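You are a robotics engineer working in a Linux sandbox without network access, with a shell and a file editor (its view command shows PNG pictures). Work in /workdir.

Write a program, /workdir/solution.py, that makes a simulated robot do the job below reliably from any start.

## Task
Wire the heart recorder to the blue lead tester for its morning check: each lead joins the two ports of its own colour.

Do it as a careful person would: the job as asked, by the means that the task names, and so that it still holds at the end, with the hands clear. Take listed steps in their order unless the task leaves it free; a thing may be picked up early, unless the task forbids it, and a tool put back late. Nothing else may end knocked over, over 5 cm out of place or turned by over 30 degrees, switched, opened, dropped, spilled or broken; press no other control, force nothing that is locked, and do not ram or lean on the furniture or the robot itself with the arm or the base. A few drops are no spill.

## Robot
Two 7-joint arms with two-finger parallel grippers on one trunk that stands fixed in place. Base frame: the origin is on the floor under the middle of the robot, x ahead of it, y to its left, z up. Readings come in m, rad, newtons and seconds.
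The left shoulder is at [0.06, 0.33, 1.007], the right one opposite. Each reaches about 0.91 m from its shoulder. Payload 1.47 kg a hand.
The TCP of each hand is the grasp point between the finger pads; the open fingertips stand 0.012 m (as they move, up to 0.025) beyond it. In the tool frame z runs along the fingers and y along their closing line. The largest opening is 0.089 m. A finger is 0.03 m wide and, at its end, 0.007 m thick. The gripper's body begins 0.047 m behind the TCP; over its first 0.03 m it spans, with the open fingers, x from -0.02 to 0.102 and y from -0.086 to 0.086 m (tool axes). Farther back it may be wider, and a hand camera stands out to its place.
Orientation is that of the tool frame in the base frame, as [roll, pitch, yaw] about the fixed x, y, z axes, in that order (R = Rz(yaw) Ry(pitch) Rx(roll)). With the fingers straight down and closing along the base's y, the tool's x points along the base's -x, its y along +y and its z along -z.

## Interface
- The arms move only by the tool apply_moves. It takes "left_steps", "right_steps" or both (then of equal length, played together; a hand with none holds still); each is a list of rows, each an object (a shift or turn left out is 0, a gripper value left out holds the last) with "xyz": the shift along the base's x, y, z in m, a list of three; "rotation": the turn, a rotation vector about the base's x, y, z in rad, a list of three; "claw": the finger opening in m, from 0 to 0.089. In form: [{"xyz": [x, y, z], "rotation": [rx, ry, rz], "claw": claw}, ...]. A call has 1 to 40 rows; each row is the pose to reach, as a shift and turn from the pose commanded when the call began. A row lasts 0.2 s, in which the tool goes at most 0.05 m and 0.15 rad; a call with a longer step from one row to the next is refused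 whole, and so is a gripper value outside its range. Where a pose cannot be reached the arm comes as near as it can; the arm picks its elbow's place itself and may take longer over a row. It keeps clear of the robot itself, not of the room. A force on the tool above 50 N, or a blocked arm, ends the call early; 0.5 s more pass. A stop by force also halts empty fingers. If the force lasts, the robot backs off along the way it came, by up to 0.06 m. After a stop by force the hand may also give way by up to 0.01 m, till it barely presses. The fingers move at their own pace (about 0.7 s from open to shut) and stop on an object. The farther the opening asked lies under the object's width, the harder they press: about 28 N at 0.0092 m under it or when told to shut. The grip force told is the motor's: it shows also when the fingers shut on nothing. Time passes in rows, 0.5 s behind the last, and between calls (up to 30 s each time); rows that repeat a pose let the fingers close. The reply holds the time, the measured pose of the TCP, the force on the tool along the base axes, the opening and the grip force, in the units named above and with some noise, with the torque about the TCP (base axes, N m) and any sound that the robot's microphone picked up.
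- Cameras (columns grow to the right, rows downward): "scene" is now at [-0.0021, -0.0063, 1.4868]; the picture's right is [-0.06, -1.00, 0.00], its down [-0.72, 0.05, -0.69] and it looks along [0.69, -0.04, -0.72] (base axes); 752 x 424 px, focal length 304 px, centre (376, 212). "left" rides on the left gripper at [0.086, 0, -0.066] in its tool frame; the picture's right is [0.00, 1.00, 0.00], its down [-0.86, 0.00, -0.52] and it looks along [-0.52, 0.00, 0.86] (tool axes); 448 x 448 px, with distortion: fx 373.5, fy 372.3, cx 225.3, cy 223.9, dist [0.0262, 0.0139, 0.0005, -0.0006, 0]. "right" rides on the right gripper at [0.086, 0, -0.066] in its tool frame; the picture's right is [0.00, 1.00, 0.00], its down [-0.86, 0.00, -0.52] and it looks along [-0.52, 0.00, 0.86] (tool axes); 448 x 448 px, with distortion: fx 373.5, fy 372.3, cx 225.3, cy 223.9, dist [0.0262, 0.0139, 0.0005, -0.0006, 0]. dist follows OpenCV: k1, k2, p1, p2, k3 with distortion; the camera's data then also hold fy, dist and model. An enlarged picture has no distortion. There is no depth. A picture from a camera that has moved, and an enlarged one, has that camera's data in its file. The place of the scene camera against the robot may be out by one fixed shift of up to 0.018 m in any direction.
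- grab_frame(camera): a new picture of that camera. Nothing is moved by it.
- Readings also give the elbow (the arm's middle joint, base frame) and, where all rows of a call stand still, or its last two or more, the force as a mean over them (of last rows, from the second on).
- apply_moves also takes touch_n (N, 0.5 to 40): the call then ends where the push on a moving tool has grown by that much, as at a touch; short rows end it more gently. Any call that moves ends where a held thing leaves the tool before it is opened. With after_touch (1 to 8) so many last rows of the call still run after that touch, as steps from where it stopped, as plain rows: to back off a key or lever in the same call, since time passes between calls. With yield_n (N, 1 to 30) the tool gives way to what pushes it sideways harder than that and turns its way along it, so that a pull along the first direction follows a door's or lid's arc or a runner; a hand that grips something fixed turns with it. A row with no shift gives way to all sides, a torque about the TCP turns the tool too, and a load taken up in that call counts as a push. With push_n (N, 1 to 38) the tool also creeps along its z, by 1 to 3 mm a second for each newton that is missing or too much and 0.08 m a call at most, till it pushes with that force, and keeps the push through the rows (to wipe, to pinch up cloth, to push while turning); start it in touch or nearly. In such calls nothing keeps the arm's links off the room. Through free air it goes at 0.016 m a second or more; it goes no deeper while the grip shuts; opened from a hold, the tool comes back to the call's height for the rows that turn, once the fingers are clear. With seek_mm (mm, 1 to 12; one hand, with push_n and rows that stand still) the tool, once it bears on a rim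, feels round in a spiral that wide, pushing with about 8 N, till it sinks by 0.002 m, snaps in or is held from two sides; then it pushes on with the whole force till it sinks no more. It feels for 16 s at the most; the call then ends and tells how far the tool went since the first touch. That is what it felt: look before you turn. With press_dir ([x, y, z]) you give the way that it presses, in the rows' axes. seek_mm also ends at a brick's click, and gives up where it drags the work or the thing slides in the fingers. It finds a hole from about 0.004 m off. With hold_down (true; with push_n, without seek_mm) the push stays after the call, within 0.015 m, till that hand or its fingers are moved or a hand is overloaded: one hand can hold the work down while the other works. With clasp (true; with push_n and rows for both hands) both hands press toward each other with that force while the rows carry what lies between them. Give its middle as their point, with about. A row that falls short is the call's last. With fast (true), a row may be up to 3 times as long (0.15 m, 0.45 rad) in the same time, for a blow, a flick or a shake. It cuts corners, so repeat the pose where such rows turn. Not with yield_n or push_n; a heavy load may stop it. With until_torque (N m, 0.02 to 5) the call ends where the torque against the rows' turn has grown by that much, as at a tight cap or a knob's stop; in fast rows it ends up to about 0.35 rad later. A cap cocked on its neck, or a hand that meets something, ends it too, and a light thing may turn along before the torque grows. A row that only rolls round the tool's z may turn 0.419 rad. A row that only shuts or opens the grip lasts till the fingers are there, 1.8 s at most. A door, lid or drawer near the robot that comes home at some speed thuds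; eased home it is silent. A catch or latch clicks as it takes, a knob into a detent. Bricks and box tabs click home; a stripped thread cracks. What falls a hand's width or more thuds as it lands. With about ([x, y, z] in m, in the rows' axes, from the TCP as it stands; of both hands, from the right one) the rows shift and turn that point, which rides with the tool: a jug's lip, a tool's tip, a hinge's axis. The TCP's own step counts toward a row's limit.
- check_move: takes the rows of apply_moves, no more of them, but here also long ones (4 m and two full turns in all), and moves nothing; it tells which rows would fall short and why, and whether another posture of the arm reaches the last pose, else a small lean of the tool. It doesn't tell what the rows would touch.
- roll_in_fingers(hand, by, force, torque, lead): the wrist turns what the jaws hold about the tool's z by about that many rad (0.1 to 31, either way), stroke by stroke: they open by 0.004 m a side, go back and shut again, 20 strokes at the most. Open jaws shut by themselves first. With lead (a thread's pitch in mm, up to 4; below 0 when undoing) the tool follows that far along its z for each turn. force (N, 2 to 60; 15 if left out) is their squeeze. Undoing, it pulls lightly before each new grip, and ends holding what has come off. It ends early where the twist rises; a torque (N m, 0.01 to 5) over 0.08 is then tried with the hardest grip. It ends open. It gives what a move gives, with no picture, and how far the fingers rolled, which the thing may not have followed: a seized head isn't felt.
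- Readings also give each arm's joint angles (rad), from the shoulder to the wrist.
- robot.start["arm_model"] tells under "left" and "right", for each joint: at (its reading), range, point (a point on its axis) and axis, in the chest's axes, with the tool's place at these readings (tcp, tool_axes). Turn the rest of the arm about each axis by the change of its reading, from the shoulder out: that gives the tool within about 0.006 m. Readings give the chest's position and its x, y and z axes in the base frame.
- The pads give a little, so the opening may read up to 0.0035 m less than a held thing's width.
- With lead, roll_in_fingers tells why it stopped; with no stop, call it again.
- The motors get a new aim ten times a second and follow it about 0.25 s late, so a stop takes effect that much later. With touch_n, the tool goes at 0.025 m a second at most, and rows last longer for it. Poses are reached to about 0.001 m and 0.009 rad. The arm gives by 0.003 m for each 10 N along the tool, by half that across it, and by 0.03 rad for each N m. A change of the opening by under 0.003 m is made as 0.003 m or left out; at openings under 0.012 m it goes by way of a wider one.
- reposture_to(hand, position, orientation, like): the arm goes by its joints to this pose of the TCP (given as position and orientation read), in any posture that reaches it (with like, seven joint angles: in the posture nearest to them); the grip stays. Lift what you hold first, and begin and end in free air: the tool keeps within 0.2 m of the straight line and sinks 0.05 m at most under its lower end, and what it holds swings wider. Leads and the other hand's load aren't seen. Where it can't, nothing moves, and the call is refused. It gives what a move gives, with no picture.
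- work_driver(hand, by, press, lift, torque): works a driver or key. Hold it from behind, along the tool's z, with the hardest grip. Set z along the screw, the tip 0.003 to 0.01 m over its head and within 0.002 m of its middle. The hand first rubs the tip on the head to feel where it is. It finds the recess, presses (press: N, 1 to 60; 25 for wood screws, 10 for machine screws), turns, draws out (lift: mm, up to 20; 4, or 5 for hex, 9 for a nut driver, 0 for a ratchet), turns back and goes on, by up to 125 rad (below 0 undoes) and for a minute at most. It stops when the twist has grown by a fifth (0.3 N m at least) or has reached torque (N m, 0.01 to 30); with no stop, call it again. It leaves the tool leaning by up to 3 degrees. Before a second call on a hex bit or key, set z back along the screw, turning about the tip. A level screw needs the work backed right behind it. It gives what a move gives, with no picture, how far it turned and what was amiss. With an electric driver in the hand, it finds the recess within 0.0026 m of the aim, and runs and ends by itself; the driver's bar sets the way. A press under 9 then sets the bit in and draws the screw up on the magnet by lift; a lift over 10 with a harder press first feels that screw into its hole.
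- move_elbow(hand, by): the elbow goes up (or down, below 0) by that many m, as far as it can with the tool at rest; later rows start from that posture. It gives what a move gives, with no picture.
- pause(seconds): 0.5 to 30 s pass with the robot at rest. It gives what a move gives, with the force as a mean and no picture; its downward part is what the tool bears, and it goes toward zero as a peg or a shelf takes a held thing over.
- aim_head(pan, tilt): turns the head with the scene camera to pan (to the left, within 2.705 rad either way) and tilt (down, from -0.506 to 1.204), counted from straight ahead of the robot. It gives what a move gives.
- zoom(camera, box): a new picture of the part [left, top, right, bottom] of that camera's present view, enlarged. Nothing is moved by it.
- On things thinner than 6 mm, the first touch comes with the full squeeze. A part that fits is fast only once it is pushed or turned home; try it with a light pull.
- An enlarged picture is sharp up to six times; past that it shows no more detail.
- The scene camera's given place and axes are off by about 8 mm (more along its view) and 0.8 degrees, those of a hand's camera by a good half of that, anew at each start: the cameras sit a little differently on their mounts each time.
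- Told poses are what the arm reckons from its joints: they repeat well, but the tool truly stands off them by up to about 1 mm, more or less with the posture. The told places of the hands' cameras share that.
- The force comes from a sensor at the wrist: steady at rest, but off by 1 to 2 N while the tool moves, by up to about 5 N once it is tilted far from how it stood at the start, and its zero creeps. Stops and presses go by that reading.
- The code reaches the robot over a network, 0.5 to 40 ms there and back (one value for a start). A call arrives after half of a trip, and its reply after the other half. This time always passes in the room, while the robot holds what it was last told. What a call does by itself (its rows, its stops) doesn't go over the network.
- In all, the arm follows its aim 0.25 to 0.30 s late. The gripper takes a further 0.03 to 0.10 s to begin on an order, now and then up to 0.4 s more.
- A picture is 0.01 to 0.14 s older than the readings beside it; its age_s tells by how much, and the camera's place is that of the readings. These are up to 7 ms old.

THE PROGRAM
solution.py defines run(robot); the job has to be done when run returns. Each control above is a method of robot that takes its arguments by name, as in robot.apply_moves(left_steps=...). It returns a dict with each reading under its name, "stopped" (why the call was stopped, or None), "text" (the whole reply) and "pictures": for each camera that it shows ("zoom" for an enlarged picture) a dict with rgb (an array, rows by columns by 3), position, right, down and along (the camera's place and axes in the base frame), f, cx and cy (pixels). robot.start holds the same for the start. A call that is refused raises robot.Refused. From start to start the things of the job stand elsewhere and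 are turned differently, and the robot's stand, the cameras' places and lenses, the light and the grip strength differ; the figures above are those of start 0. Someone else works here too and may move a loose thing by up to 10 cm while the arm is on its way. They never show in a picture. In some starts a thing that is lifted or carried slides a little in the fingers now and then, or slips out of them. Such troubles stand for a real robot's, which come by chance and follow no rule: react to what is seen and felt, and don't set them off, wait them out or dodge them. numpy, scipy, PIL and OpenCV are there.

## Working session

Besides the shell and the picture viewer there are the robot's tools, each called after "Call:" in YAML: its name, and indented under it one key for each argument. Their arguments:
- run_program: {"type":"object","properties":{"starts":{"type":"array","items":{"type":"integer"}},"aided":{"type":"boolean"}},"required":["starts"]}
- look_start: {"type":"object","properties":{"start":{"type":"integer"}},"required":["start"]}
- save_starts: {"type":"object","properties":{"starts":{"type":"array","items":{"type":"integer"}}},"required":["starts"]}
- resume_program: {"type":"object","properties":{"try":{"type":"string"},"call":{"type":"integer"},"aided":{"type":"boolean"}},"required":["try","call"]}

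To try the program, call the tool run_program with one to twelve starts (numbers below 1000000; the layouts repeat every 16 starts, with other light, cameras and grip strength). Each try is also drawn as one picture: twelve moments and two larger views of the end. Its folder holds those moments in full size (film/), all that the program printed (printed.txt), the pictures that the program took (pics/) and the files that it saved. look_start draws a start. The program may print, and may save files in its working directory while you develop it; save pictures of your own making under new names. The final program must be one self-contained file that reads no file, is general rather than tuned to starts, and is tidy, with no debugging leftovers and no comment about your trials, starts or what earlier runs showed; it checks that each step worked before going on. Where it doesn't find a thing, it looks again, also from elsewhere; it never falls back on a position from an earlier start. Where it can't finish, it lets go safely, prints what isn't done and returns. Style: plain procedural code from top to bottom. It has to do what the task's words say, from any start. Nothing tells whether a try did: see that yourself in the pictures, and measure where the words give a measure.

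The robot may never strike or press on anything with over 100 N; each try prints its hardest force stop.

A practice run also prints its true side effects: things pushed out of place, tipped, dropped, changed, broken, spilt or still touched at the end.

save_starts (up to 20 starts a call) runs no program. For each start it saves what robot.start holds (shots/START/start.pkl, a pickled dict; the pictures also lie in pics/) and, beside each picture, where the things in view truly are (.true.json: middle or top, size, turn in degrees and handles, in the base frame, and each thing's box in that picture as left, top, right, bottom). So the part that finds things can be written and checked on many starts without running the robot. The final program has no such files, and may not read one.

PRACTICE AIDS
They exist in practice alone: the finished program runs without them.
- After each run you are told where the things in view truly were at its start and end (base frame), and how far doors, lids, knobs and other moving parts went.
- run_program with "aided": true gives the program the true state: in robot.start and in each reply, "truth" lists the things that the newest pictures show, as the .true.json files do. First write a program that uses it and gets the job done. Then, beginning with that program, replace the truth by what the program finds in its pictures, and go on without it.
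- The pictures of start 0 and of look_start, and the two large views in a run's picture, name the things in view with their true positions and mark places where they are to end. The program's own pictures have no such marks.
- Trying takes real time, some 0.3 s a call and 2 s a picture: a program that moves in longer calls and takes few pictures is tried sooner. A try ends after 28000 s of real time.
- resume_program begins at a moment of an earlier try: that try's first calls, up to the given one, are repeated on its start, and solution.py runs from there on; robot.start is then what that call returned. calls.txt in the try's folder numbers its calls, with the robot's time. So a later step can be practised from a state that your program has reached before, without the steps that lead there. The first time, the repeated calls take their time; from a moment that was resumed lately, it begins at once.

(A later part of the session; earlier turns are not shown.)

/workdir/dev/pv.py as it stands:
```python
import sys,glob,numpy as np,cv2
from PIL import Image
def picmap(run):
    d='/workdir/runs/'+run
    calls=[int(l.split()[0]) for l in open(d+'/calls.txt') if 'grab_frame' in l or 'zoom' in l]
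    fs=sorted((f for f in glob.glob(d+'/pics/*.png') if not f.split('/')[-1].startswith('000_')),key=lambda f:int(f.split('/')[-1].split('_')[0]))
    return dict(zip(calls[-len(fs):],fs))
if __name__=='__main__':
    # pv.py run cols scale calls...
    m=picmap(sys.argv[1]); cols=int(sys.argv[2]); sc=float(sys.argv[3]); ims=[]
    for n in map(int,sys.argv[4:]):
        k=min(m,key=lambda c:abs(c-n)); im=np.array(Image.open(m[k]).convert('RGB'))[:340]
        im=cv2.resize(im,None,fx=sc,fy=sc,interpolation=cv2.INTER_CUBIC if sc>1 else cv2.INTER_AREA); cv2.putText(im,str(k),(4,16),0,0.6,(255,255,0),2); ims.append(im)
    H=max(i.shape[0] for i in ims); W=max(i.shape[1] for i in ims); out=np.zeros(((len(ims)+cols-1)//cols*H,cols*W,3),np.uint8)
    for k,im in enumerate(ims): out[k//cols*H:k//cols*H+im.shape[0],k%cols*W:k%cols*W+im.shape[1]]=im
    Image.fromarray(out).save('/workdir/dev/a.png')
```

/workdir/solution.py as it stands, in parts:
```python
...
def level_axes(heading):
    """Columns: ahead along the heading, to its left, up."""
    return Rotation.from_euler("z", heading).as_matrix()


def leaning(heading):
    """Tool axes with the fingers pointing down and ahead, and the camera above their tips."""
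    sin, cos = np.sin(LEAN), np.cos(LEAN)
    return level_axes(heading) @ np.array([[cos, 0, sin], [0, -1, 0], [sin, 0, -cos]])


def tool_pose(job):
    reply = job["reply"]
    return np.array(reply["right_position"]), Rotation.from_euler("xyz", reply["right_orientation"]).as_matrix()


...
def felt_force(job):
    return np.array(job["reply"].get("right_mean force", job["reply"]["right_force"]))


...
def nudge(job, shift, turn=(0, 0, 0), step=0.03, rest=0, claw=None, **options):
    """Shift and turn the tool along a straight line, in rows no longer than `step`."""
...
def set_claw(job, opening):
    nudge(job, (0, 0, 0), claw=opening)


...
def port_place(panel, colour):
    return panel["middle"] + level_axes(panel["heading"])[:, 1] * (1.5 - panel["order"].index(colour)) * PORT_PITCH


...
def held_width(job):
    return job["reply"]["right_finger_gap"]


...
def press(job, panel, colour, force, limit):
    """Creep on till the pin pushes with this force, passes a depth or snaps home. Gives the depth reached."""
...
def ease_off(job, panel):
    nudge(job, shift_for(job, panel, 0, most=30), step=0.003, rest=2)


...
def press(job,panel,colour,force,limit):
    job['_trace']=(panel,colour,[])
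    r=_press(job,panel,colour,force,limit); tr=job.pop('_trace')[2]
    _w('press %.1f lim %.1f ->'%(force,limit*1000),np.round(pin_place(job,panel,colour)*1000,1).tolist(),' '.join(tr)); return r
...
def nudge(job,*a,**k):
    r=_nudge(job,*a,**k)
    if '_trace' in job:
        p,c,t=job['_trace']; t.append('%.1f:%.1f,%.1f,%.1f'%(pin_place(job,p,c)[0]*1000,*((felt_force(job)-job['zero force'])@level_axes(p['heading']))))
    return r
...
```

```bash
cd /workdir; python3 dev/sum.py 026
```

```text
== 026_start2
   green 0.669,-0.193 PULL #34 [0.6695, -0.2933, 0.7692] c0/1 z0.3 loose g1.6 LAY z0.1
   black 0.649,-0.386  #60 s.74 h-81 tw0 c4/4 z-0.0 firm g12.4 p1 f-2.5 >4.1 R >0.7 ~2.3 ~4.4 * ~6.5 OK
   white 0.578,-0.425  #118 s.79 h-83 tw0 c2/2 z0.9 firm g12.4 p1 f-1.2 >5.8 R >2.0 ~4.0 ~5.2 ~6.4 * ~8.6 OK
   red   0.631,-0.502  #177 s.77 h-91 tw0 c3/3 z-0.1 firm g12.4 p1 f-2.0 >5.5 R >1.6 ~3.1 ~3.8 * ~5.8 OK
   green 0.699,-0.441 PULL #236 [0.6247, -0.368, 0.7692] c0/0 z0.0 loose g2.8 LAY z-0.7
   green 0.677,-0.413 PULL #265 [0.6268, -0.3422, 0.7692] c0/0 z0.3 loose g2.8 LAY z-0.7
   green 0.608,-0.388  #294 s.60 h-107 tw0 c8/9 z13.1 None g19.2
   green 0.608,-0.388 PULL #315 [0.6185, -0.352, 0.7692] c0/3 z0.6 loose g2.4 LAY z-0.7
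   green 0.607,-0.337  #342 s.85 h-105 tw16 c1/2 z0.4 firm g12.4 p1 f-2.3 >3.8 R >2.0 ~5.1 * ~6.8 OK
   green 0.609,-0.184 0.0667 #398 s.76 h14 tw0 c3/3 z0.3 firm g12.4 LAY z0.7
   red   0.629,-0.105  #428 s.85 h83 tw-8 c5/6 z-0.1 firm g12.4 p1 f-0.8 >6.9 R >2.0 ~3.8 ~6.0 * ~7.9 OK
   green 0.583,-0.143  #486 s.84 h61 tw-8 c4/5 z0.1 firm g12.4 p1 f-0.8 >6.1 R >3.9 * ~7.5 OK
   black 0.593,0.015  #541 s.77 h106 tw0 c1/1 z0.1 firm g12.4 p1 f0.5 >7.0 R >2.8 ~4.9 ~7.0 * ~8.6 OK
   white 0.539,-0.058  #601 s.81 h82 tw0 c0/0 z-0.2 firm g12.4 p1 f-0.5 >6.8 R >2.2 ~4.9 * ~7.3 OK
     END t=1189.9 calls=658 real=1655 cpu=87
== 026_start5
   red   0.730,-0.388 PULL #38 [0.6402, -0.2415, 0.7691] c6/8 z6.6 None g0.0
   red   0.730,-0.387 PULL #58 [0.6356, -0.2294, 0.7691] c0/1 z0.4 loose g2.0 LAY z-0.7
   red   0.615,-0.016  #87 s.76 h106 tw-16 c10/11 z1.2 firm g12.3 p1 f-2.8 >3.7 R >1.6 ~3.0 ~5.2 * ~7.1 OK
   green 0.553,0.102  #147 s.79 h88 tw0 c1/1 z1.0 firm g12.3 p1 f-0.8 >5.5 R * >8.3 OK
   black 0.621,0.130  #207 s.75 h108 tw-24 c1/4 z1.5 firm g12.3 p1 f-0.1 >6.9 R >3.0 ~4.3 ~5.5 ~7.1 * ~8.4 OK
   white 0.583,0.137  #271 s.69 h89 tw0 c0/0 z1.0 firm g12.3 p1 f-1.3 >5.4 R >2.9 ~5.1 ~8.2 * ~10.0 OK
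   red   0.712,-0.353 PULL #335 [0.6491, -0.27, 0.7691] c0/3 z0.2 loose g1.7 LAY z0.2
   red   0.673,-0.323 PULL #360 [0.6317, -0.2722, 0.7691] c0/0 z0.3 loose g1.1 LAY z0.3
     survey 5
   red   0.652,-0.277 PULL #403 [0.6342, -0.2141, 0.7691] c0/0 z0.1 loose g1.7 LAY z0.1
     !! #440 apply_moves [0.6366, -0.2196, 0.7761] [-0.4, 0.2, 1.9] 0.0 stopped in row 1 (right hand): the held thing left the tool; the commanded pose is now the measured one ['stopped in row 1 (right hand): the held thing left the tool; the commanded pose is now 
   red   0.641,-0.232 0.0035 #430 s.81 h-90 tw48 c1/9 z1.2 None g0.0
   red   0.659,-0.237 PULL #451 [0.6415, -0.2004, 0.7691] c0/1 z0.2 loose g2.0 LAY z-0.8
     survey 5
   red   0.655,-0.202 -0.1521 #491 s.87 h-55 tw0 c4/5 z0.2 firm g12.3 LAY z0.7
     survey 5
   black 0.583,-0.255  #533 s.68 h-79 tw0 c7/7 z2.8 loose g12.3 LAY z3.8
     survey 5
   black 0.601,-0.217  #577 s.80 h-61 tw8 c3/4 z0.4 firm g12.0 p3 f-1.5 >5.2 R >3.8 ~6.6 * ~8.6 OK
   white 0.564,-0.227  #639 s.80 h-83 tw0 c0/0 z-0.2 firm g12.3 p1 f0.4 >7.4 R >3.4 ~4.8 ~6.2 ~6.8 ~7.0 ~7.3 ~7.6 ~7.7 R >5.5 ~5.7 ~6.0 ~6.1 ~6.2 ~6.4 ~6.4 ~6.5 R >3.6 ~4.7 ~5.4 ~5.8 ~6.1 ~6.4 ~6.7 ~7.1 NOSNAP OK
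   red   0.630,-0.274  #733 s.72 h-139 tw156 c0/12 None g88.8
   red   0.630,-0.274 PULL #747 [0.6142, -0.1372, 0.7691] c2/5 z0.5 loose g3.1 LAY NOCARRY zNone
   red   0.632,-0.276 -0.0778 #772 s.70 h-134 tw148 c0/13 None g88.8
   red   0.632,-0.276 PULL #786 [0.5965, -0.118, 0.7691] c0/0 z0.2 loose g3.9 LAY NOCARRY z2.2
   red   0.632,-0.277 -0.0770 #812 s.69 h-131 tw148 c0/13 None g88.8
   red   0.632,-0.277 -0.0774 #826 s.76 h-131 tw148 c0/13 None g88.8
   red   0.632,-0.277 -0.0774 #840 s.78 h-131 tw148 c0/13 None g88.8
   red   0.632,-0.277 -0.0773 #854 s.70 h-131 tw148 c0/13 None g88.8
   red   0.632,-0.277 -0.0774 #868 s.74 h-131 tw148 c0/13 None g88.8
   red   0.632,-0.277 -0.0770 #882 s.72 h-131 tw148 c0/13 None g88.8
   red   0.632,-0.277 -0.0774 #896 s.70 h-131 tw148 c0/13 None g88.8
   red   0.632,-0.277 -0.0773 #910 s.70 h-131 tw148 c0/13 None g88.8
   red   0.632,-0.277 -0.0771 #924 s.67 h-131 tw148 c0/13 None g88.8
   red   0.632,-0.277 -0.0774 #938 s.72 h-131 tw148 c0/13 None g88.8
   red   0.632,-0.277 -0.0775 #952 s.73 h-131 tw148 c0/13 None g88.8
   red   0.632,-0.277 -0.0774 #966 s.74 h-131 tw148 c0/13 None g88.8
   red   0.632,-0.276 -0.0777 #980 s.78 h-131 tw148 c0/13 None g88.8
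   red   0.632,-0.277 -0.0774 #994 s.72 h-131 tw148 c0/13 None g88.8
   red   0.632,-0.277 -0.0774 #1008 s.74 h-131 tw148 c0/13 None g88.8
   red   0.632,-0.277 -0.0775 #1022 s.74 h-131 tw148 c0/13 None g88.8
   red   0.632,-0.277 -0.0772 #1036 s.73 h-131 tw148 c0/13 None g88.8
     END t=1894.7 calls=1042 real=2855 cpu=215
== 026_start8
   black 0.699,-0.542 PULL #35 [0.692, -0.4976, 0.7689] c0/3 z0.8 loose g1.6 LAY z0.2
   red   0.589,-0.052  #61 s.81 h105 tw0 c7/7 z0.5 firm g12.5 p1 f-0.5 >6.5 R >1.9 ~3.5 ~4.9 * ~6.7 OK
   black 0.710,-0.148 PULL #120 [0.669, -0.2885, 0.7689] c0/0 z0.5 loose g1.6 LAY z0.3
   black 0.710,-0.202 PULL #147 [0.6694, -0.2458, 0.7689] c0/2 z0.4 loose g2.3 LAY z-0.4
   black 0.693,-0.163 0.1249 #173 s.73 h69 tw0 c1/3 z0.4 firm g12.5 LAY z0.9
   green 0.560,-0.176  #203 s.87 h110 tw0 c2/2 z0.4 firm g12.5 p1 f-0.0 >6.4 R >2.3 ~4.4 ~5.6 ~7.1 * ~9.4 OK
   white 0.624,-0.062  #261 s.52 h88 tw0 c0/0 z0.5 firm g12.5 p1 f1.3 >8.0 R >1.6 ~4.3 ~6.6 * ~8.8 OK
   black 0.671,-0.044  #318 s.77 h58 tw-16 c4/5 z0.5 firm g12.5 p1 f-0.9 >6.1 R >2.3 ~3.9 ~6.0 * ~8.2 OK
   black 0.679,-0.415  #375 s.66 h-76 tw0 c3/3 z0.4 firm g12.5 p1 f0.0 >6.3 R >3.5 ~5.5 ~6.9 * ~8.5 OK
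   white 0.605,-0.451  #434 s.79 h-89 tw0 c4/4 z3.6 loose g12.5 LAY z4.1
   white 0.661,-0.475  #463 s.69 h-67 tw0 c1/1 z0.4 firm g12.5 p1 f2.3 >9.2 R >3.5 ~5.1 ~6.3 ~7.8 * ~9.3 OK
   red   0.698,-0.487  #522 s.82 h-53 tw24 c0/4 z0.8 firm g12.5 p1 f1.6 >8.4 R >3.3 ~4.8 ~6.3 * ~7.8 OK
   green 0.593,-0.530  #576 s.82 h-99 tw0 c0/0 z0.4 firm g12.5 p1 f0.8 >8.2 R * >6.6 OK
     END t=1208.5 calls=638 real=1606 cpu=80
== 026_start9
   black 0.699,-0.486 PULL #35 [0.6857, -0.4201, 0.769] c6/15 z0.7 loose g3.5 LAY z0.8
   black 0.716,-0.077 PULL #62 [0.6283, -0.1986, 0.769] c2/2 z-0.0 loose g2.5 LAY zNone
   red   0.703,-0.497 PULL #88 [0.6834, -0.4448, 0.769] c3/7 z0.6 loose g3.5 LAY z3.4
   black 0.571,-0.395  #115 s.62 h-51 tw0 c5/5 z3.6 loose g12.5 LAY z4.2
   black 0.728,-0.063 PULL #144 [0.6738, -0.1368, 0.769] c0/0 z0.1 loose g1.5 LAY zNone
   red   0.704,-0.157  #169 s.84 h31 tw0 c19/19 z0.1 firm g12.5 p1 f0.7 >6.9 R * >8.0 OK
   green 0.589,-0.173  #221 s.79 h95 tw0 c8/8 z3.4 loose g12.5 LAY z4.0
   black 0.718,-0.108 PULL #251 [0.6584, -0.1493, 0.769] c0/0 z0.1 loose g2.5 LAY zNone
   green 0.642,-0.192  #278 s.67 h51 tw0 c8/8 z3.3 loose g12.5 LAY z3.9
   green 0.665,-0.205  #306 s.71 h54 tw0 c7/7 z3.0 loose g12.5 LAY z3.7
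   green 0.636,-0.196  #333 s.78 h54 tw0 c6/6 z3.2 loose g12.5 LAY z3.7
   green 0.665,-0.204  #361 s.73 h52 tw0 c6/6 z2.3 loose g12.5 LAY z3.0
   green 0.636,-0.196  #388 s.81 h55 tw0 c6/6 z3.1 loose g12.5 LAY z4.2
   green 0.666,-0.204  #416 s.58 h52 tw0 c5/5 z0.3 firm g12.5 p1 f-1.4 >5.7 R >4.3 * ~7.4 OK
   black 0.690,-0.106  #469 s.74 h42 tw-24 c6/8 z0.5 firm g12.0 p1 f-3.1 >3.6 R >1.4 * ~5.5 OK
   white 0.626,-0.044  #521 s.68 h89 tw0 c0/0 z-0.0 firm g12.5 p1 f-0.5 >6.7 R >2.9 * ~6.9 OK
   black 0.663,-0.468  #580 s.74 h-65 tw0 c0/0 z0.3 firm g12.5 p1 f0.6 >7.6 R >3.9 ~6.6 * ~8.9 OK
   white 0.633,-0.431  #636 s.50 h-80 tw-8 c4/5 z6.0 None g0.0
   white 0.636,-0.432 PULL #661 [0.6225, -0.3902, 0.769] c2/2 z2.6 None g0.0
   white 0.645,-0.425 PULL #682 [0.6257, -0.3584, 0.769] c0/0 z0.2 loose g2.0 LAY z1.1
   white 0.601,-0.410  #710 s.64 h-90 tw0 c4/4 z3.2 loose g12.0 LAY z3.7
   white 0.641,-0.398  #741 s.78 h-56 tw0 c0/0 z0.4 firm g12.5 p1 f-0.3 >7.4 R >3.2 ~6.0 * ~7.9 OK
   red   0.584,-0.453  #796 s.82 h-51 tw0 c8/8 z3.8 loose g12.5 LAY z4.3
   red   0.629,-0.439 -0.1289 #825 s.77 h-36 tw0 c2/2 z0.2 firm g12.0 LAY z0.9
   red   0.620,-0.557  #854 s.74 h-68 tw0 c0/0 z0.2 firm g12.5 p1 f1.5 >7.6 R >4.6 ~6.3 * ~9.3 OK
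   green 0.621,-0.501  #913 s.84 h-70 tw0 c0/0 z0.3 firm g12.5 p1 f1.6 >7.9 R >5.1 * ~8.5 OK
     END t=1730.3 calls=971 real=2196 cpu=148
```

```bash
cd /workdir; ls runs/026_start5 runs/026_start5/film; cat runs/026_start5/printed.txt | tail -30; python3 dev/pv.py 026_start9 4 0.9 218 224 275 281 303 309 336 364 391 419 636 713
```

```text
runs/026_start5:
calls.txt
film
film.png
job.pkl
log.txt
pics
printed.txt
solution.py

runs/026_start5/film:
00_0s.png
01_53s.png
02_108s.png
03_173s.png
04_276s.png
05_428s.png
06_666s.png
07_821s.png
08_1020s.png
09_1255s.png
10_1548s.png
11_1895s.png
Not done: the red lead isn't in the tester; the green lead isn't in the tester; the white lead isn't snapped home in the tester.
```

View /workdir/dev/a.png

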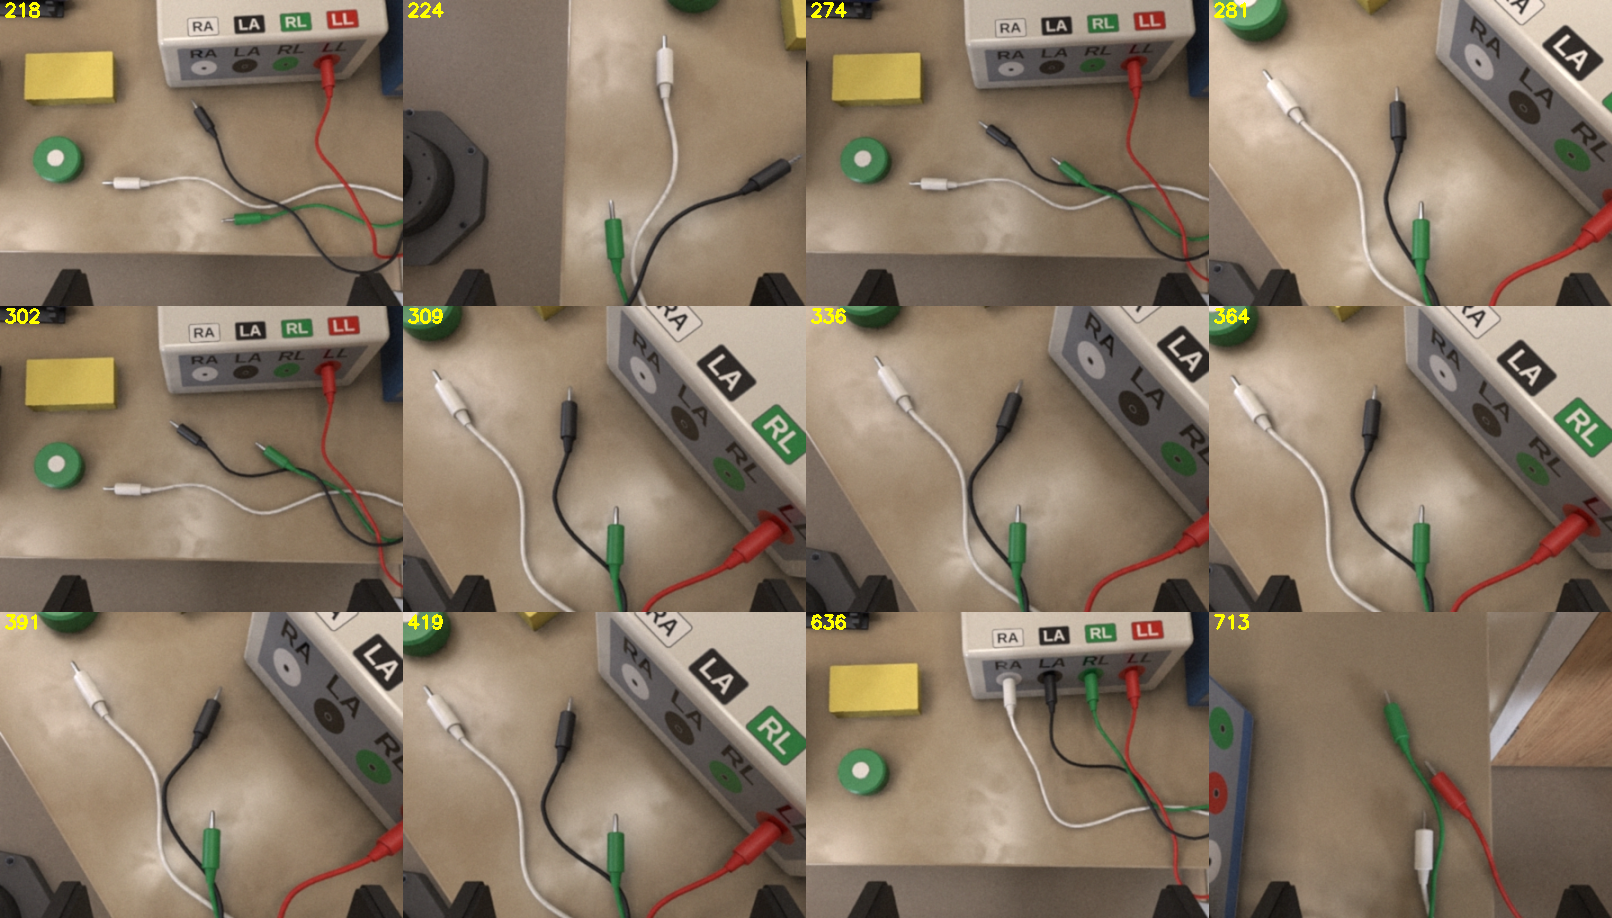

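```bash
cd /workdir; grep TRUTH runs/026_start2/log.txt | tail -3 | cut -c1-1500; cat dev/dv.py; ls shots | head -30; cat shots/0/pics/000_scene.true.json | head -80
```

```text
    TRUTH [('green plug', [0.69, -0.16, 0.782], -80.0, 90), ('green plug', [0.698, -0.421, 0.782], 79.0, 90), ('white plug', [0.687, -0.076, 0.782], -92.0, 89), ('white plug', [0.713, -0.338, 0.782], 176.0, 90), ('red plug', [0.692, -0.202, 0.782], -86.0, 90), ('red plug', [0.704, -0.38, 0.782], -103.0, 90), ('black plug', [0.689, -0.118, 0.782], 85.0, 90), ('black plug', [0.721, -0.297, 0.782], 96.0, 90), ('heart recorder', [0.822, -0.134, 0.783], -88.0, 0)]
    TRUTH [('green plug', [0.69, -0.16, 0.782], -80.0, 90), ('green plug', [0.698, -0.421, 0.782], 79.0, 90), ('white plug', [0.687, -0.076, 0.782], -92.0, 89), ('white plug', [0.713, -0.338, 0.782], 176.0, 90), ('red plug', [0.692, -0.202, 0.782], -86.0, 90), ('red plug', [0.704, -0.38, 0.782], -103.0, 90), ('black plug', [0.689, -0.118, 0.782], 85.0, 90), ('black plug', [0.721, -0.297, 0.782], 96.0, 90), ('lead tester', [0.79, -0.374, 0.783], -100.0, 0), ('heart recorder', [0.822, -0.134, 0.783], -88.0, 0)]
    TRUTH [('green plug', [0.69, -0.16, 0.782], -80.0, 90), ('green plug', [0.698, -0.421, 0.782], 79.0, 90), ('white plug', [0.687, -0.076, 0.782], -92.0, 89), ('white plug', [0.713, -0.338, 0.782], 176.0, 90), ('red plug', [0.692, -0.202, 0.782], -86.0, 90), ('red plug', [0.704, -0.38, 0.782], -103.0, 90), ('black plug', [0.689, -0.118, 0.782], 85.0, 90), ('black plug', [0.721, -0.297, 0.782], 96.0, 90), ('lead tester', [0.79, -0.374, 0.783], -100.0, 0)]
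import sys,glob,re
for d in sys.argv[1:]:
  for f in sorted(glob.glob('/workdir/runs/%s*/log.txt'%d)):
    print('==',f.split('/')[-2],end=' '); last={}; go=''
    for l in open(f):
        s=l.strip()
        if s.startswith('= next_plug'): go=(re.search(r'colour:(\w+)',s) or 'xx')[1]+s.split()[-1][:-1]
        if s.startswith('pic'): n=s.split()[1]
        if s.startswith('TRUTH'):
            for name,c,yaw,t in eval(s[6:]):
                if name in('lead tester','heart recorder'):
                    v=(c[0],c[1],yaw)
                    if name not in last or abs(v[0]-last[name][0])+abs(v[1]-last[name][1])>0.0015 or abs(v[2]-last[name][2])>1: print('|',n,go,name[-8:],v,end=' '); last[name]=v
    print()
0
1
10
11
12
13
14
15
2
3
4
5
6
7
8
9
{"time_s": 0.0, "things": [{"name": "green lead", "centre": [0.546, -0.152, 0.742], "corners": [[0.531, -0.323, 0.746], [0.562, 0.018, 0.747], [0.562, 0.018, 0.747], [0.531, -0.323, 0.746]], "top_z": 0.747, "box": [362, 241, 477, 250]}, {"name": "green plug", "centre": [0.564, 0.042, 0.746], "size": [0.012, 0.012, 0.052], "yaw": -119.0, "tilt": 89, "foot_top_z": [0.74, 0.753], "box": [345, 240, 362, 245]}, {"name": "green plug", "centre": [0.529, -0.347, 0.746], "size": [0.012, 0.012, 0.052], "yaw": 0.0, "tilt": 90, "foot_top_z": [0.74, 0.753], "box": [477, 243, 495, 248]}, {"name": "white lead", "centre": [0.585, -0.051, 0.743], "corners": [[0.586, -0.218, 0.746], [0.586, -0.218, 0.746], [0.575, 0.116, 0.746], [0.575, 0.116, 0.746]], "top_z": 0.746, "box": [330, 229, 438, 244]}, {"name": "white plug", "centre": [0.576, 0.14, 0.746], "size": [0.012, 0.012, 0.052], "yaw": -2.0, "tilt": 90, "foot_top_z": [0.74, 0.753], "box": [312, 239, 330, 243]}, {"name": "white plug", "centre": [0.581, -0.242, 0.746], "size": [0.012, 0.012, 0.052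], "yaw": -10.0, "tilt": 90, "foot_top_z": [0.74, 0.753], "box": [438, 231, 455, 236]}, {"name": "red lead", "centre": [0.638, -0.152, 0.743], "corners": [[0.652, -0.321, 0.746], [0.652, -0.321, 0.746], [0.626, 0.017, 0.747], [0.626, 0.017, 0.747]], "top_z": 0.747, "box": [362, 215, 466, 227]}, {"name": "red plug", "centre": [0.624, 0.041, 0.746], "size": [0.012, 0.012, 0.052], "yaw": -4.0, "tilt": 89, "foot_top_z": [0.739, 0.754], "box": [346, 225, 362, 229]}, {"name": "red plug", "centre": [0.654, -0.345, 0.746], "size": [0.012, 0.012, 0.052], "yaw": 76.0, "tilt": 90, "foot_top_z": [0.74, 0.752], "box": [466, 212, 481, 217]}, {"name": "black lead", "centre": [0.642, -0.077, 0.743], "corners": [[0.651, -0.248, 0.747], [0.651, -0.248, 0.747], [0.638, 0.095, 0.746], [0.638, 0.095, 0.746]], "top_z": 0.747, "box": [337, 216, 443, 228]}, {"name": "black plug", "centre": [0.637, 0.119, 0.746], "size": [0.012, 0.012, 0.052], "yaw": 14.0, "tilt": 90, "foot_top_z": [0.74, 0.752], "box": [321, 223, 338, 228]}, {"name": "black plug", "centre": [0.654, -0.272, 0.746], "size": [0.012, 0.012, 0.052], "yaw": -23.0, "tilt": 89, "foot_top_z": [0.739, 0.753]}, {"name": "round tape measure", "centre": [0.6, 0.23, 0.749], "size": [0.05, 0.05, 0.018], "yaw": -90.0, "tilt": 0, "foot_top_z": [0.74, 0.757], "box": [283, 228, 301, 243]}]}
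```

```bash
cd /workdir; cat > dev/seat.py <<'E'
import sys,glob,re,numpy as np
# seat depth of the plugs from the last logged truth
for d in sys.argv[1:]:
  for f in sorted(glob.glob('/workdir/runs/%s*/log.txt'%d)):
    dev={}; plugs=None
    for l in open(f):
        s=l.strip()
        if s.startswith('TRUTH'):
            t=eval(s[6:])
            for n,c,y,_ in t:
                if n in('lead tester','heart recorder'): dev[n]=(np.array(c),y)
            p=[(n,np.array(c)) for n,c,_,_ in t if 'plug' in n and c[2]>0.77]
            if plugs is None or len(p)>=len(plugs): plugs=p
    if not dev: continue
    out=[]
    for n,(c,y) in sorted(dev.items()):
        h=np.radians(y+90); a=np.array([np.cos(h),np.sin(h),0]); l=np.array([-np.sin(h),np.cos(h),0]); depth=0.24 if 'rec' in n else 0.14
        ps=sorted([((p-c)@l,m,-(p-c)@a-depth/2) for m,p in plugs if abs((p-c)@l)<0.08],reverse=True)
        out.append(n[-8:]+' '+' '.join('%s:%.1f'%(m[0],1000*g) for _,m,g in ps))
    print(f.split('/')[-2],' | '.join(out))
E
python3 dev/seat.py 026 025 024 023
```

```text
026_start2 recorder w:12.9 b:12.4 g:12.8 r:12.3 | d tester b:11.3 w:12.1 r:13.7 g:12.4
026_start5 recorder w:12.5 b:12.3 g:13.1 r:12.9 | d tester b:12.1 w:14.7
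026_start8 recorder w:12.0 b:11.6 g:11.3 r:13.0 | d tester b:12.4 w:12.2 r:14.0 g:13.8
026_start9 recorder w:13.9 b:12.1 g:12.3 r:11.5 | d tester b:11.9 w:11.7 r:11.4 g:12.1
025_start2 recorder w:13.1 b:14.3 g:12.5 r:12.9 | d tester b:13.4 w:13.7 r:12.8 g:12.9
025_start3 recorder w:12.5 b:13.3 g:13.1 r:12.9 | d tester b:11.3 w:12.8 r:13.4 g:12.9
025_start5 recorder b:-166.2 w:-420.7 | d tester b:26.0 w:8.4 r:-40.0
025_start8 recorder w:13.0 | d tester b:12.9 w:13.7
```

```bash
cd /workdir; awk '/> wire_plug #639/,/< wire_plug/' runs/026_start5/log.txt | grep -v TRUTH | cut -c1-330; awk '/> wire_plug #639/,/< wire_plug/' runs/026_start5/log.txt | grep TRUTH | tail -1 | cut -c1-900;  awk '/> wire_plug #577/,/< wire_plug/' runs/026_start5/log.txt | grep -E "press|twist|regrip|snap" | cut -c1-300
```

```text
> wire_plug #639 t=1137.0
  > look_closely {colour:white, middle:[0.5637, -0.2269, 0.7464], heading:-1.4709, score:0.7182} #639 t=1137.0
    pic 642
  < look_closely {colour:white, middle:[0.563, -0.2264, 0.7464], heading:-1.4639, score:0.8072}
  > take_plug {position:[0.5618, -0.2155, 0.7691], heading:-1.4639, opening:0.0190, backwards:False, clutter:0.0000, cost:0.0000} #642 t=1143.4
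    = touch_down 0.7402 d=-0.0002
  < take_plug firm
    hang 0.0238 gap 0.0123
  > plug_in #649 t=1155.0
    > face_port #649 t=1155.0
      > carry [0.6053, -0.1765, 0.8062] -0.0989 #649 t=1155.0
        haul [0.6053, -0.1765, 0.8254] -0.0989 F0 [-0.4, -0.2, 0.2] |  ho0.112 dj0.17 F[-0.9, -0.3, 0.4] |  ho0.117 dj0.20 F[-0.6, 0.0, 0.2] |  ho0.120 dj0.79 F[-0.4, 0.0, -0.1]
      < carry True
      pic 658
      = refit_panel [red, green, black, white] {score:0.8004, middle:[0.692, -0.2063, 0.7824], heading:-0.0987, name:tester}
      pic 661
      = refit_panel [red, black, white] {score:0.8004, middle:[0.692, -0.2064, 0.7824], heading:-0.0981, name:tester}
    < face_port True
    > find_hole #661 t=1169.4
      press 3.5 lim 6.0 -> [0.4, 5.8, 0.3] 0.4:-3.5,-0.3,0.2
      press 4.0 lim 3.4 -> [1.8, 0.8, 0.7] 1.8:-3.6,0.9,-1.4
    < find_hole 0.0004
    press 11.5 lim 6.4 -> [7.4, 1.0, 1.7] 3.9:-3.0,0.6,-1.5 4.6:-5.6,-0.5,-0.7 5.4:-7.4,0.1,0.2 7.4:-7.1,0.6,-1.1
    > push_home #672 t=1184.0
      regrip [-0.0054, 0, -0.0090] 0.0123 [-0.0, -0.4, -0.2]
      press 11.5 lim 12.5 -> [3.4, 0.8, -6.8] 1.6:-3.7,-0.4,-0.2 2.2:-6.6,-0.5,0.8 2.8:-9.1,0.4,-0.4 3.4:-11.2,-0.5,0.2
      twist -> [4.8, 0.2, -6.8] [-9.6, 0.2, -0.8] 0.0123 False
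      twist -> [6.2, 0.6, -6.9] [-11.6, -0.3, 0.4] 0.0123 False
      twist -> [6.8, 0.5, -6.7] [-13.5, 0.4, -0.7] 0.0123 False
      twist -> [7.0, 0.8, -7.0] [-12.8, -0.8, 0.6] 0.0123 False
      twist -> [7.3, 0.8, -7.1] [-14.3, 0.1, 1.2] 0.0123 False
      twist -> [7.6, 0.5, -7.3] [-14.4, -0.1, 1.3] 0.0123 False
      twist -> [7.7, 0.7, -7.5] [-13.0, -1.2, 0.9] 0.0123 False
      regrip [-0.0030, 0, 0] 0.0123 [-0.3, 2.4, -0.1]
      press 8.5 lim 16.4 -> [5.5, 0.7, -6.6] 5.4:-3.7,1.6,-0.0 5.5:-5.9,0.8,-0.2 5.5:-10.9,-0.3,1.4
      twist -> [5.7, 0.7, -6.8] [-10.1, -0.1, -0.1] 0.0123 False
      twist -> [6.0, 0.8, -7.1] [-10.3, -0.0, -0.2] 0.0123 False
      twist -> [6.1, 0.7, -7.2] [-11.4, -0.4, 1.2] 0.0123 False
      twist -> [6.2, 0.7, -7.2] [-10.6, -0.3, 0.4] 0.0123 False
      twist -> [6.4, 0.7, -7.3] [-11.2, -0.2, 1.2] 0.0123 False
      twist -> [6.4, 0.7, -7.3] [-11.1, -0.6, 1.5] 0.0123 False
      twist -> [6.5, 0.7, -7.3] [-10.5, -0.3, -0.1] 0.0123 False
      regrip [-0.0030, 0, 0] 0.0123 [-0.5, -2.2, 0.0]
      press 13.5 lim 14.4 -> [3.6, 0.8, -6.9] 3.5:-4.7,-1.9,1.6 3.6:-8.8,-1.2,1.0 3.7:-10.8,-0.3,-0.9 3.6:-15.3,-0.6,0.4
      twist -> [4.7, 0.7, -7.6] [-13.3, -0.4, -0.7] 0.012 False
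      twist -> [5.4, 0.5, -7.5] [-15.6, -0.4, 0.5] 0.012 False
      twist -> [5.8, 0.4, -7.5] [-15.7, -0.5, 0.4] 0.012 False
      twist -> [6.1, 0.6, -7.6] [-15.9, 0.2, 1.3] 0.012 False
      twist -> [6.4, 0.6, -7.7] [-15.7, -0.4, 0.9] 0.012 False
      twist -> [6.7, 0.3, -7.7] [-14.8, 0.4, 0.6] 0.0123 False
      twist -> [7.1, 0.6, -7.7] [-15.4, -0.7, 0.7] 0.0123 False
    < push_home False
    > let_go #720 t=1395.3
      haul [0.6463, -0.183, 0.9304] -0.0980 F0 [-0.9, -0.2, 0.3] |  ho0.151 dj1.09 F[-1.1, -0.3, 0.4] |  ho0.060 dj0.01 F[-1.1, -0.3, 0.4]
    < let_go None
  < plug_in True
    aim [0.4996, 1.4891] joints [1.23, 0.35, -0.98, 2.21, -0.04, 0.09, 0.51]
< wire_plug None
        TRUTH [('green plug', [0.687, 0.003, 0.782], -82.0, 90), ('green plug', [0.539, -0.289, 0.746], 179.0, 90), ('white plug', [0.692, 0.087, 0.782], -88.0, 90), ('white plug', [0.638, -0.181, 0.782], -90.0, 90), ('red plug', [0.685, -0.039, 0.782], -91.0, 90), ('red plug', [0.619, -0.279, 0.746], -12.0, 90), ('black plug', [0.69, 0.045, 0.782], 84.0, 90), ('black plug', [0.685, -0.143, 0.782], -98.0, 90), ('lead tester', [0.761, -0.214, 0.783], -96.0, 0), ('heart recorder', [0.821, 0.017, 0.783], -93.0, 0)]
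      press 3.5 lim 6.0 -> [-1.5, 5.5, -0.0] -1.5:-4.4,-0.9,0.7
      press 4.0 lim 1.5 -> [-1.3, 0.6, 1.1] -1.3:-4.1,0.3,0.2
      press 4.0 lim 1.5 -> [-1.4, 0.6, -0.5] -1.4:-3.8,0.0,0.0
      press 4.0 lim 1.5 -> [2.3, 0.5, 3.1] 0.9:-0.9,0.6,-0.9 2.3:-2.3,0.8,-2.0
    press 11.5 lim 4.5 -> [5.2, 0.3, 3.2] 3.2:-4.1,0.2,-1.2 5.2:-3.7,0.3,-1.4
      regrip [-0.0040, 0, -0.0090] 0.0123 [-0.2, -0.4, 0.1]
      press 11.5 lim 11.7 -> [3.8, 0.4, -6.3] 0.8:-3.4,-0.4,0.1 1.9:-5.0,-0.2,-0.6 2.3:-6.8,0.5,-1.3 3.3:-8.9,-0.5,-0.8 3.8:-11.3,-0.2,-0.1
      twist -> [6.6, 0.1, -6.8] [-8.0, 0.1, -1.2] 0.012 False
      !! #626 apply_moves [0.6678, -0.1401, 0.7992] [-10.9, 1.1, 0.0] 0.012 None ['heard: snap']
      twist -> [8.6, 0.4, -6.2] [-10.2, -0.1, -0.5] 0.012 True
```

```bash
cd /workdir; cat dev/x_head.py; cat dev/x9.py; grep -n "" runs/026_start5/calls.txt | sed -n 668,735p | cut -c1-160
```

```text
def show(job,tag=''):
    r=job['reply']; p=job['P']; A=level_axes(p['heading'])
    F=(felt_force(job)-job['zero force'])@A; T=(np.array(r['right_ft_torque'])-job['zero torque'])@A
    pos,tool=tool_pose(job); rot=np.degrees(Rotation.from_matrix(tool@leaning(p['heading']).T).as_rotvec()@A)
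    M=T-np.cross([0.036,0,-job['hang']],F)
    snd=[l for l in r['text'].split('\n') if 'heard' in l]
    print('%-8s pin %5.1f %4.1f %4.1f rot %4.1f %4.1f %4.1f F %5.1f %4.1f %4.1f M %3.0f %3.0f %3.0f'%(tag,*(pin_place(job,p,job['C'])*1000+np.cross(np.radians(rot),[36,0,-job['hang']*1000])),*rot,*F,*(M*1000)),*snd,r['stopped'] or '',file=LOG)
    return F
LOG=open('x.txt','w')
def setup(robot,middle,heading,order,colour,hang,zero=(0,0,0)):
    p={'middle':np.array(middle),'heading':heading,'order':order,'plugged':[]}
    return {'robot':robot,'reply':robot.start,'P':p,'C':colour,'hang':hang,'zero force':np.array(zero,float),'zero torque':np.zeros(3)}
def st(job,d,rot=(0,0,0),tag='',**k):
    A=level_axes(job['P']['heading']); w=A@np.radians(rot); r=A@[0.036,0,-job['hang']]
    nudge(job,A@np.array(d)/1000-np.cross(w,r),w,rest=2,**k); return show(job,tag)
def out(job,pin=(-0.004,0,0)):
    for _ in range(14):
        if pin_place(job,job['P'],job['C'])[0]<-0.001: break
        st(job,(-3,0,0),tag='out')
    move_pin(job,job['P'],job['C'],pin,rest=2); move_pin(job,job['P'],job['C'],pin,rest=2)
    job['zero force']=felt_force(job); job['zero torque']=np.array(job['reply']['right_ft_torque']); show(job,'zero')
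def until(job,F):
    for _ in range(20):
        f=st(job,(2 if -(felt_force(job)-job['zero force'])[0]<F-5 else 1,0,0),tag='in')
        if -f[0]>F or pin_place(job,job['P'],job['C'])[0]>0.016: break
def zoom(job,box=[164,180,284,300]):
    r=job['robot'].zoom(camera='right',box=box)
    print('   zoom',[(t['name'][:9],t['centre'],t['yaw'],t['tilt']) for t in r['truth'] if 'red plug' in t['name'] or 'recorder' in t['name'] or 'tester' in t['name']],file=LOG)
K=np.array([[2.3,0.6,-0.8],[0.3,1.0,-0.15],[-0.7,-0.3,1.4]])
def newton(job,Ft,gain=0.8,pitch=0.0,cap=1.5):
    A=level_axes(job['P']['heading']); F=(felt_force(job)-job['zero force'])@A
    e=gain*(F-np.array([-Ft,0,0])); e[0]=np.clip(e[0],-cap*2,cap*2); d=np.linalg.solve(K,e)
    f=st(job,d,(0,0,0),tag='n%d'%Ft); return f
def depth(job): return pin_place(job,job['P'],job['C'])[0]*1000
def back(job):
    for Ft in (6,3,0,-3,-5,-7,-9,-11,-13,-15,-17,-19,-20,-20,-20):
        if depth(job)<0.5: break
        if Ft>-(felt_force(job)-job['zero force'])[0]: continue
        newton(job,Ft,cap=2)
def place(job,pin,rot=(0,0,0)):
    A=level_axes(job['P']['heading']); w=A@np.radians(rot); r=A@[0.036,0,-job['hang']]
    for _ in range(2):
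        glide(job,tcp_for_pin(job,job['P'],job['C'],np.array(pin)/1000)-np.cross(w,r),Rotation.from_rotvec(w).as_matrix()@leaning(job['P']['heading']),rest=2)
    job['zero force']=felt_force(job); job['zero torque']=np.array(job['reply']['right_ft_torque']); show(job,'zero')
def roll(job,deg,fwd=0.0,step=0.1,**k):
    A=level_axes(job['P']['heading']); pos,tool=tool_pose(job)
    about=tool@leaning(0).T@np.array([0.036,0,-job['hang']])
    n=int(np.ceil(abs(np.radians(deg))/step))
    rows=[{'xyz':(A[:,0]*fwd/1000*min(i/n,1)).tolist(),'rotation':(A[:,0]*np.radians(deg)*min(i/n,1)).tolist()} for i in range(1,n+3)]
    job['reply']=job['robot'].apply_moves(right_steps=rows,about=about.tolist(),**k)
    return show(job,'roll%d'%deg)
def show(job,tag=''):
    r=job['reply']; p=job['P']; A=level_axes(p['heading'])
    F=(felt_force(job)-job['zero force'])@A; T=(np.array(r['right_ft_torque'])-job['zero torque'])@A
    pos,tool=tool_pose(job); Rr=tool@leaning(p['heading']).T; rot=np.degrees(Rotation.from_matrix(Rr).as_rotvec()@A)
    arm=Rr@A@np.array([0.042,0,-job['hang']])
    M=T-np.cross(arm@A-[0.006,0,0],F)
    snd=[l for l in r['text'].split('\n') if 'heard' in l or 'leant' in l]
    job['pin']=(pos+arm-port_place(p,job['C']))@A*1000
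    print('%-8s pin %5.1f %4.1f %4.1f rot %4.1f %4.1f %4.1f F %5.1f %4.1f %4.1f M %3.0f %3.0f %3.0f'%(tag,*job['pin'],*rot,*F,*(M*1000)),*snd,r['stopped'] or '',file=LOG); LOG.flush()
    job['snap']=job.get('snap') or 'snap' in r['text']
    return F
def depth(job): return job['pin'][0]
def place(job,pin,rot=(0,0,0)):
    A=level_axes(job['P']['heading']); R=Rotation.from_rotvec(A@np.radians(rot)).as_matrix()
    pos=port_place(job['P'],job['C'])+A@(np.array(pin)/1000)-R@A@[0.042,0,-job['hang']]
    for _ in range(2): glide(job,pos,R@leaning(job['P']['heading']),rest=2)
    job['zero force']=felt_force(job); job['zero torque']=np.array(job['reply']['right_ft_torque']); show(job,'zero')
_play=play
def play(job,rows,**k):
    r=_play(job,rows,**k); show(job,'twist' if 'about' in k else 'gap%.1f'%(held_width(job)*1000) if 'claw' in rows[0] else '')
    if 'about' in k: zoom(job)
    return r
def run(robot):
    job=setup(robot,[0.703,-0.1394,0.7823],0.0304,('white','black','green','red'),'red',0.0231)
    job.update(snapped=False,aim=np.zeros(2),bench=0.7403)
    place(job,(-40,0,0.2))
    P=job['P']={'middle':np.array([0.72216,-0.36270,0.78231]),'heading':-0.18238,'order':('black','white','red','green')}
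    job['C']='black'
    place(job,(-30,0,0))
    face=find_hole(job,P,'black'); print('face',face,file=LOG)
    job['C']='black'
    print('home',push_home(job,P,'black',face),file=LOG)
    zoom(job); print(job['reply'].keys(),file=LOG)
    ease_off(job,P); let_go(job); zoom(job)
    LOG.close()
668:668 1179.4 s apply_moves
669:669 1180.6 s apply_moves
670:670 1181.7 s apply_moves
671:671 1182.9 s apply_moves
672:672 1184.0 s apply_moves
673:673 1185.4 s apply_moves
674:674 1186.8 s apply_moves
675:675 1188.0 s apply_moves
676:676 1188.9 s apply_moves
677:677 1190.1 s apply_moves
678:678 1191.2 s apply_moves
679:679 1192.4 s apply_moves
680:680 1193.5 s apply_moves
681:681 1194.7 s apply_moves
682:682 1203.2 s apply_moves
683:683 1211.8 s apply_moves
684:684 1220.3 s apply_moves
685:685 1228.9 s apply_moves
686:686 1237.4 s apply_moves
687:687 1246.0 s apply_moves
688:688 1254.5 s apply_moves
689:689 1256.1 s apply_moves
690:690 1257.0 s apply_moves
691:691 1258.2 s apply_moves
692:692 1259.1 s apply_moves
693:693 1260.3 s apply_moves
694:694 1261.4 s apply_moves
695:695 1262.6 s apply_moves
696:696 1263.7 s apply_moves
697:697 1272.3 s apply_moves
698:698 1280.8 s apply_moves
699:699 1289.4 s apply_moves
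700:700 1297.9 s apply_moves
701:701 1306.5 s apply_moves
702:702 1315.0 s apply_moves
703:703 1323.6 s apply_moves
704:704 1325.1 s apply_moves
705:705 1326.1 s apply_moves
706:706 1327.2 s apply_moves
707:707 1328.2 s apply_moves
708:708 1329.3 s apply_moves
709:709 1330.5 s apply_moves
710:710 1331.6 s apply_moves
711:711 1332.8 s apply_moves
712:712 1333.9 s apply_moves
713:713 1342.5 s apply_moves
714:714 1351.0 s apply_moves
715:715 1359.5 s apply_moves
716:716 1368.1 s apply_moves
717:717 1376.7 s apply_moves
718:718 1385.2 s apply_moves
719:719 1393.8 s apply_moves
720:720 1395.3 s apply_moves
721:721 1396.2 s apply_moves
722:722 1398.0 s apply_moves
723:723 1401.5 s apply_moves
724:724 1403.5 s reposture_to
725:725 1406.2 s apply_moves
726:726 1407.5 s apply_moves
727:727 1410.1 s reposture_to
728:728 1410.1 s grab_frame
729:729 1412.0 s reposture_to
730:730 1412.0 s grab_frame
731:731 1414.6 s reposture_to
732:732 1416.4 s reposture_to
733:733 1416.5 s grab_frame
734:734 1422.0 s reposture_to
735:735 1423.7 s reposture_to
```

```bash
cd /workdir; cat > dev/x10.py <<'E'
LOG=open('x.txt','w')
def show(job,tag=''):
    r=job['reply']; p=job['P']; A=level_axes(p['heading'])
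    F=(felt_force(job)-job['zero force'])@A; T=(np.array(r['right_ft_torque'])-job['zero torque'])@A
    pos,tool=tool_pose(job); Rr=tool@leaning(p['heading']).T; rot=np.degrees(Rotation.from_matrix(Rr).as_rotvec()@A)
    arm=Rr@A@np.array([0.039,0,-job['hang']])
    M=T-np.cross(arm@A,F)
    snd=[l for l in r['text'].split('\n') if 'heard' in l or 'leant' in l]
    job['pin']=(pos+arm-port_place(p,job['C']))@A*1000
    print('%-8s pin %5.1f %4.1f %4.1f rot %4.1f %4.1f %4.1f F %5.1f %4.1f %4.1f M %3.0f %3.0f %3.0f'%(tag,*job['pin'],*rot,*F,*(M*1000)),*snd,r['stopped'] or '',file=LOG); LOG.flush()
    return F
_play=play
def play(job,rows,**k):
    r=_play(job,rows,**k); show(job,'twist' if 'about' in k else 'gap%.1f'%(held_width(job)*1000) if 'claw' in rows[0] else ''); return r
def zoom(job,box=[150,150,300,300]):
    r=job['robot'].zoom(camera='right',box=box)
    print('   zoom',[(t['name'][:9],t['centre'],t['yaw'],t['tilt']) for t in r.get('truth',[]) if 'plug' in t['name'] or 'recorder' in t['name'] or 'tester' in t['name']],file=LOG)
def setup(robot):
    P={'middle':np.array([0.692,-0.2064,0.7824]),'heading':-0.0981,'order':('black','white','red','green'),'plugged':{}}
    return {'robot':robot,'reply':robot.start,'P':P,'C':'white','hang':0.0238,'zero force':np.array([-0.5,-0.1,0.2]),'zero torque':np.zeros(3),'snapped':False},P
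def rock(job,P,axis,deg):
    A=level_axes(P['heading']); about=(port_place(P,job['C'])+0.005*A[:,0]-tool_pose(job)[0]).tolist()
    for d in (deg,-deg,-deg,deg):
        nudge(job,(0,0,0),A[:,axis]*np.radians(d),rest=2,about=about)
E
cat > dev/x11.py <<'E'
def run(robot):
    job,P=setup(robot); show(job,'start'); zoom(job)
    ease_off(job,P); set_claw(job,0.02); nudge(job,(0,0,0),rest=2); job['zero force']=felt_force(job); job['zero torque']=np.array(job['reply']['right_ft_torque']); zoom(job)
    nudge(job,(0,0,0),claw=0); nudge(job,(0,0,0),rest=2)
    press(job,P,'white',11.5,0.02); zoom(job)
    rock(job,P,2,2); press(job,P,'white',11.5,0.02); zoom(job)
    rock(job,P,1,2); press(job,P,'white',11.5,0.02); zoom(job)
    for F in (14,16,18,20): press(job,P,'white',F,0.02)
    zoom(job)
    LOG.close()
E
cat src/*.py dev/x10.py dev/x11.py > solution.py
```

```text
(no output)
```

Call:
resume_program:
  try: "026_start5"
  call: 688
  aided: true

```text
start 5: the program ran to its end; ended at 1278 s after 26 calls; force stops 0; side effects: w white lead b is still touched; w red lead is still touched; picture: runs/027_start5/film.png
truly, at the start (base frame, m): green lead middle [0.546, -0.093, 0.742]; green plug middle [0.553, 0.102, 0.746], turned 4.0 degrees; green plug middle [0.54, -0.289, 0.746], turned 4.0 degrees; white lead middle [0.578, -0.059, 0.742]; white plug middle [0.583, 0.136, 0.746], turned 4.0 degrees; white plug middle [0.573, -0.255, 0.746], turned 4.0 degrees; red lead middle [0.651, -0.21, 0.742]; red plug middle [0.614, -0.015, 0.746], turned 21.0 degrees; red plug middle [0.729, -0.389, 0.746], turned 22.0 degrees; black lead middle [0.637, -0.079, 0.743]; black plug middle [0.623, 0.117, 0.746], turned 7.0 degrees; black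 plug middle [0.636, -0.275, 0.746], turned 4.0 degrees; round tape measure middle [0.6, 0.23, 0.749], turned -90.0 degrees; rounds card middle [0.645, 0.329, 0.797], turned -180.0 degrees; lead tester middle [0.761, -0.214, 0.782], turned -96.0 degrees
truly, at the end (base frame, m): green lead middle [0.563, -0.104, 0.751]; green plug middle [0.687, 0.003, 0.782], turned -80.0 degrees; green plug middle [0.539, -0.289, 0.746], turned 180.0 degrees; white lead middle [0.606, -0.049, 0.766]; white plug middle [0.692, 0.087, 0.782], turned -89.0 degrees; white plug middle [0.679, -0.184, 0.782], turned -97.0 degrees; red lead middle [0.644, -0.146, 0.769]; red plug middle [0.685, -0.039, 0.782], turned -90.0 degrees; red plug middle [0.626, -0.276, 0.746], turned -48.0 degrees; black lead middle [0.599, -0.049, 0.76]; black plug middle [0.69, 0.045, 0.782], turned 84.0 degrees; black plug middle [0.686, -0.143, 0.782], turned -98.0 degrees; lead tester middle [0.761, -0.214, 0.783], turned -96.0 degrees; heart recorder middle [0.821, 0.017, 0.783], turned -93.0 degrees; thick memo pad middle [0.695, 0.223, 0.748], turned -87.0 degrees; round tape measure middle [0.6, 0.23, 0.749], turned -90.0 degrees
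```

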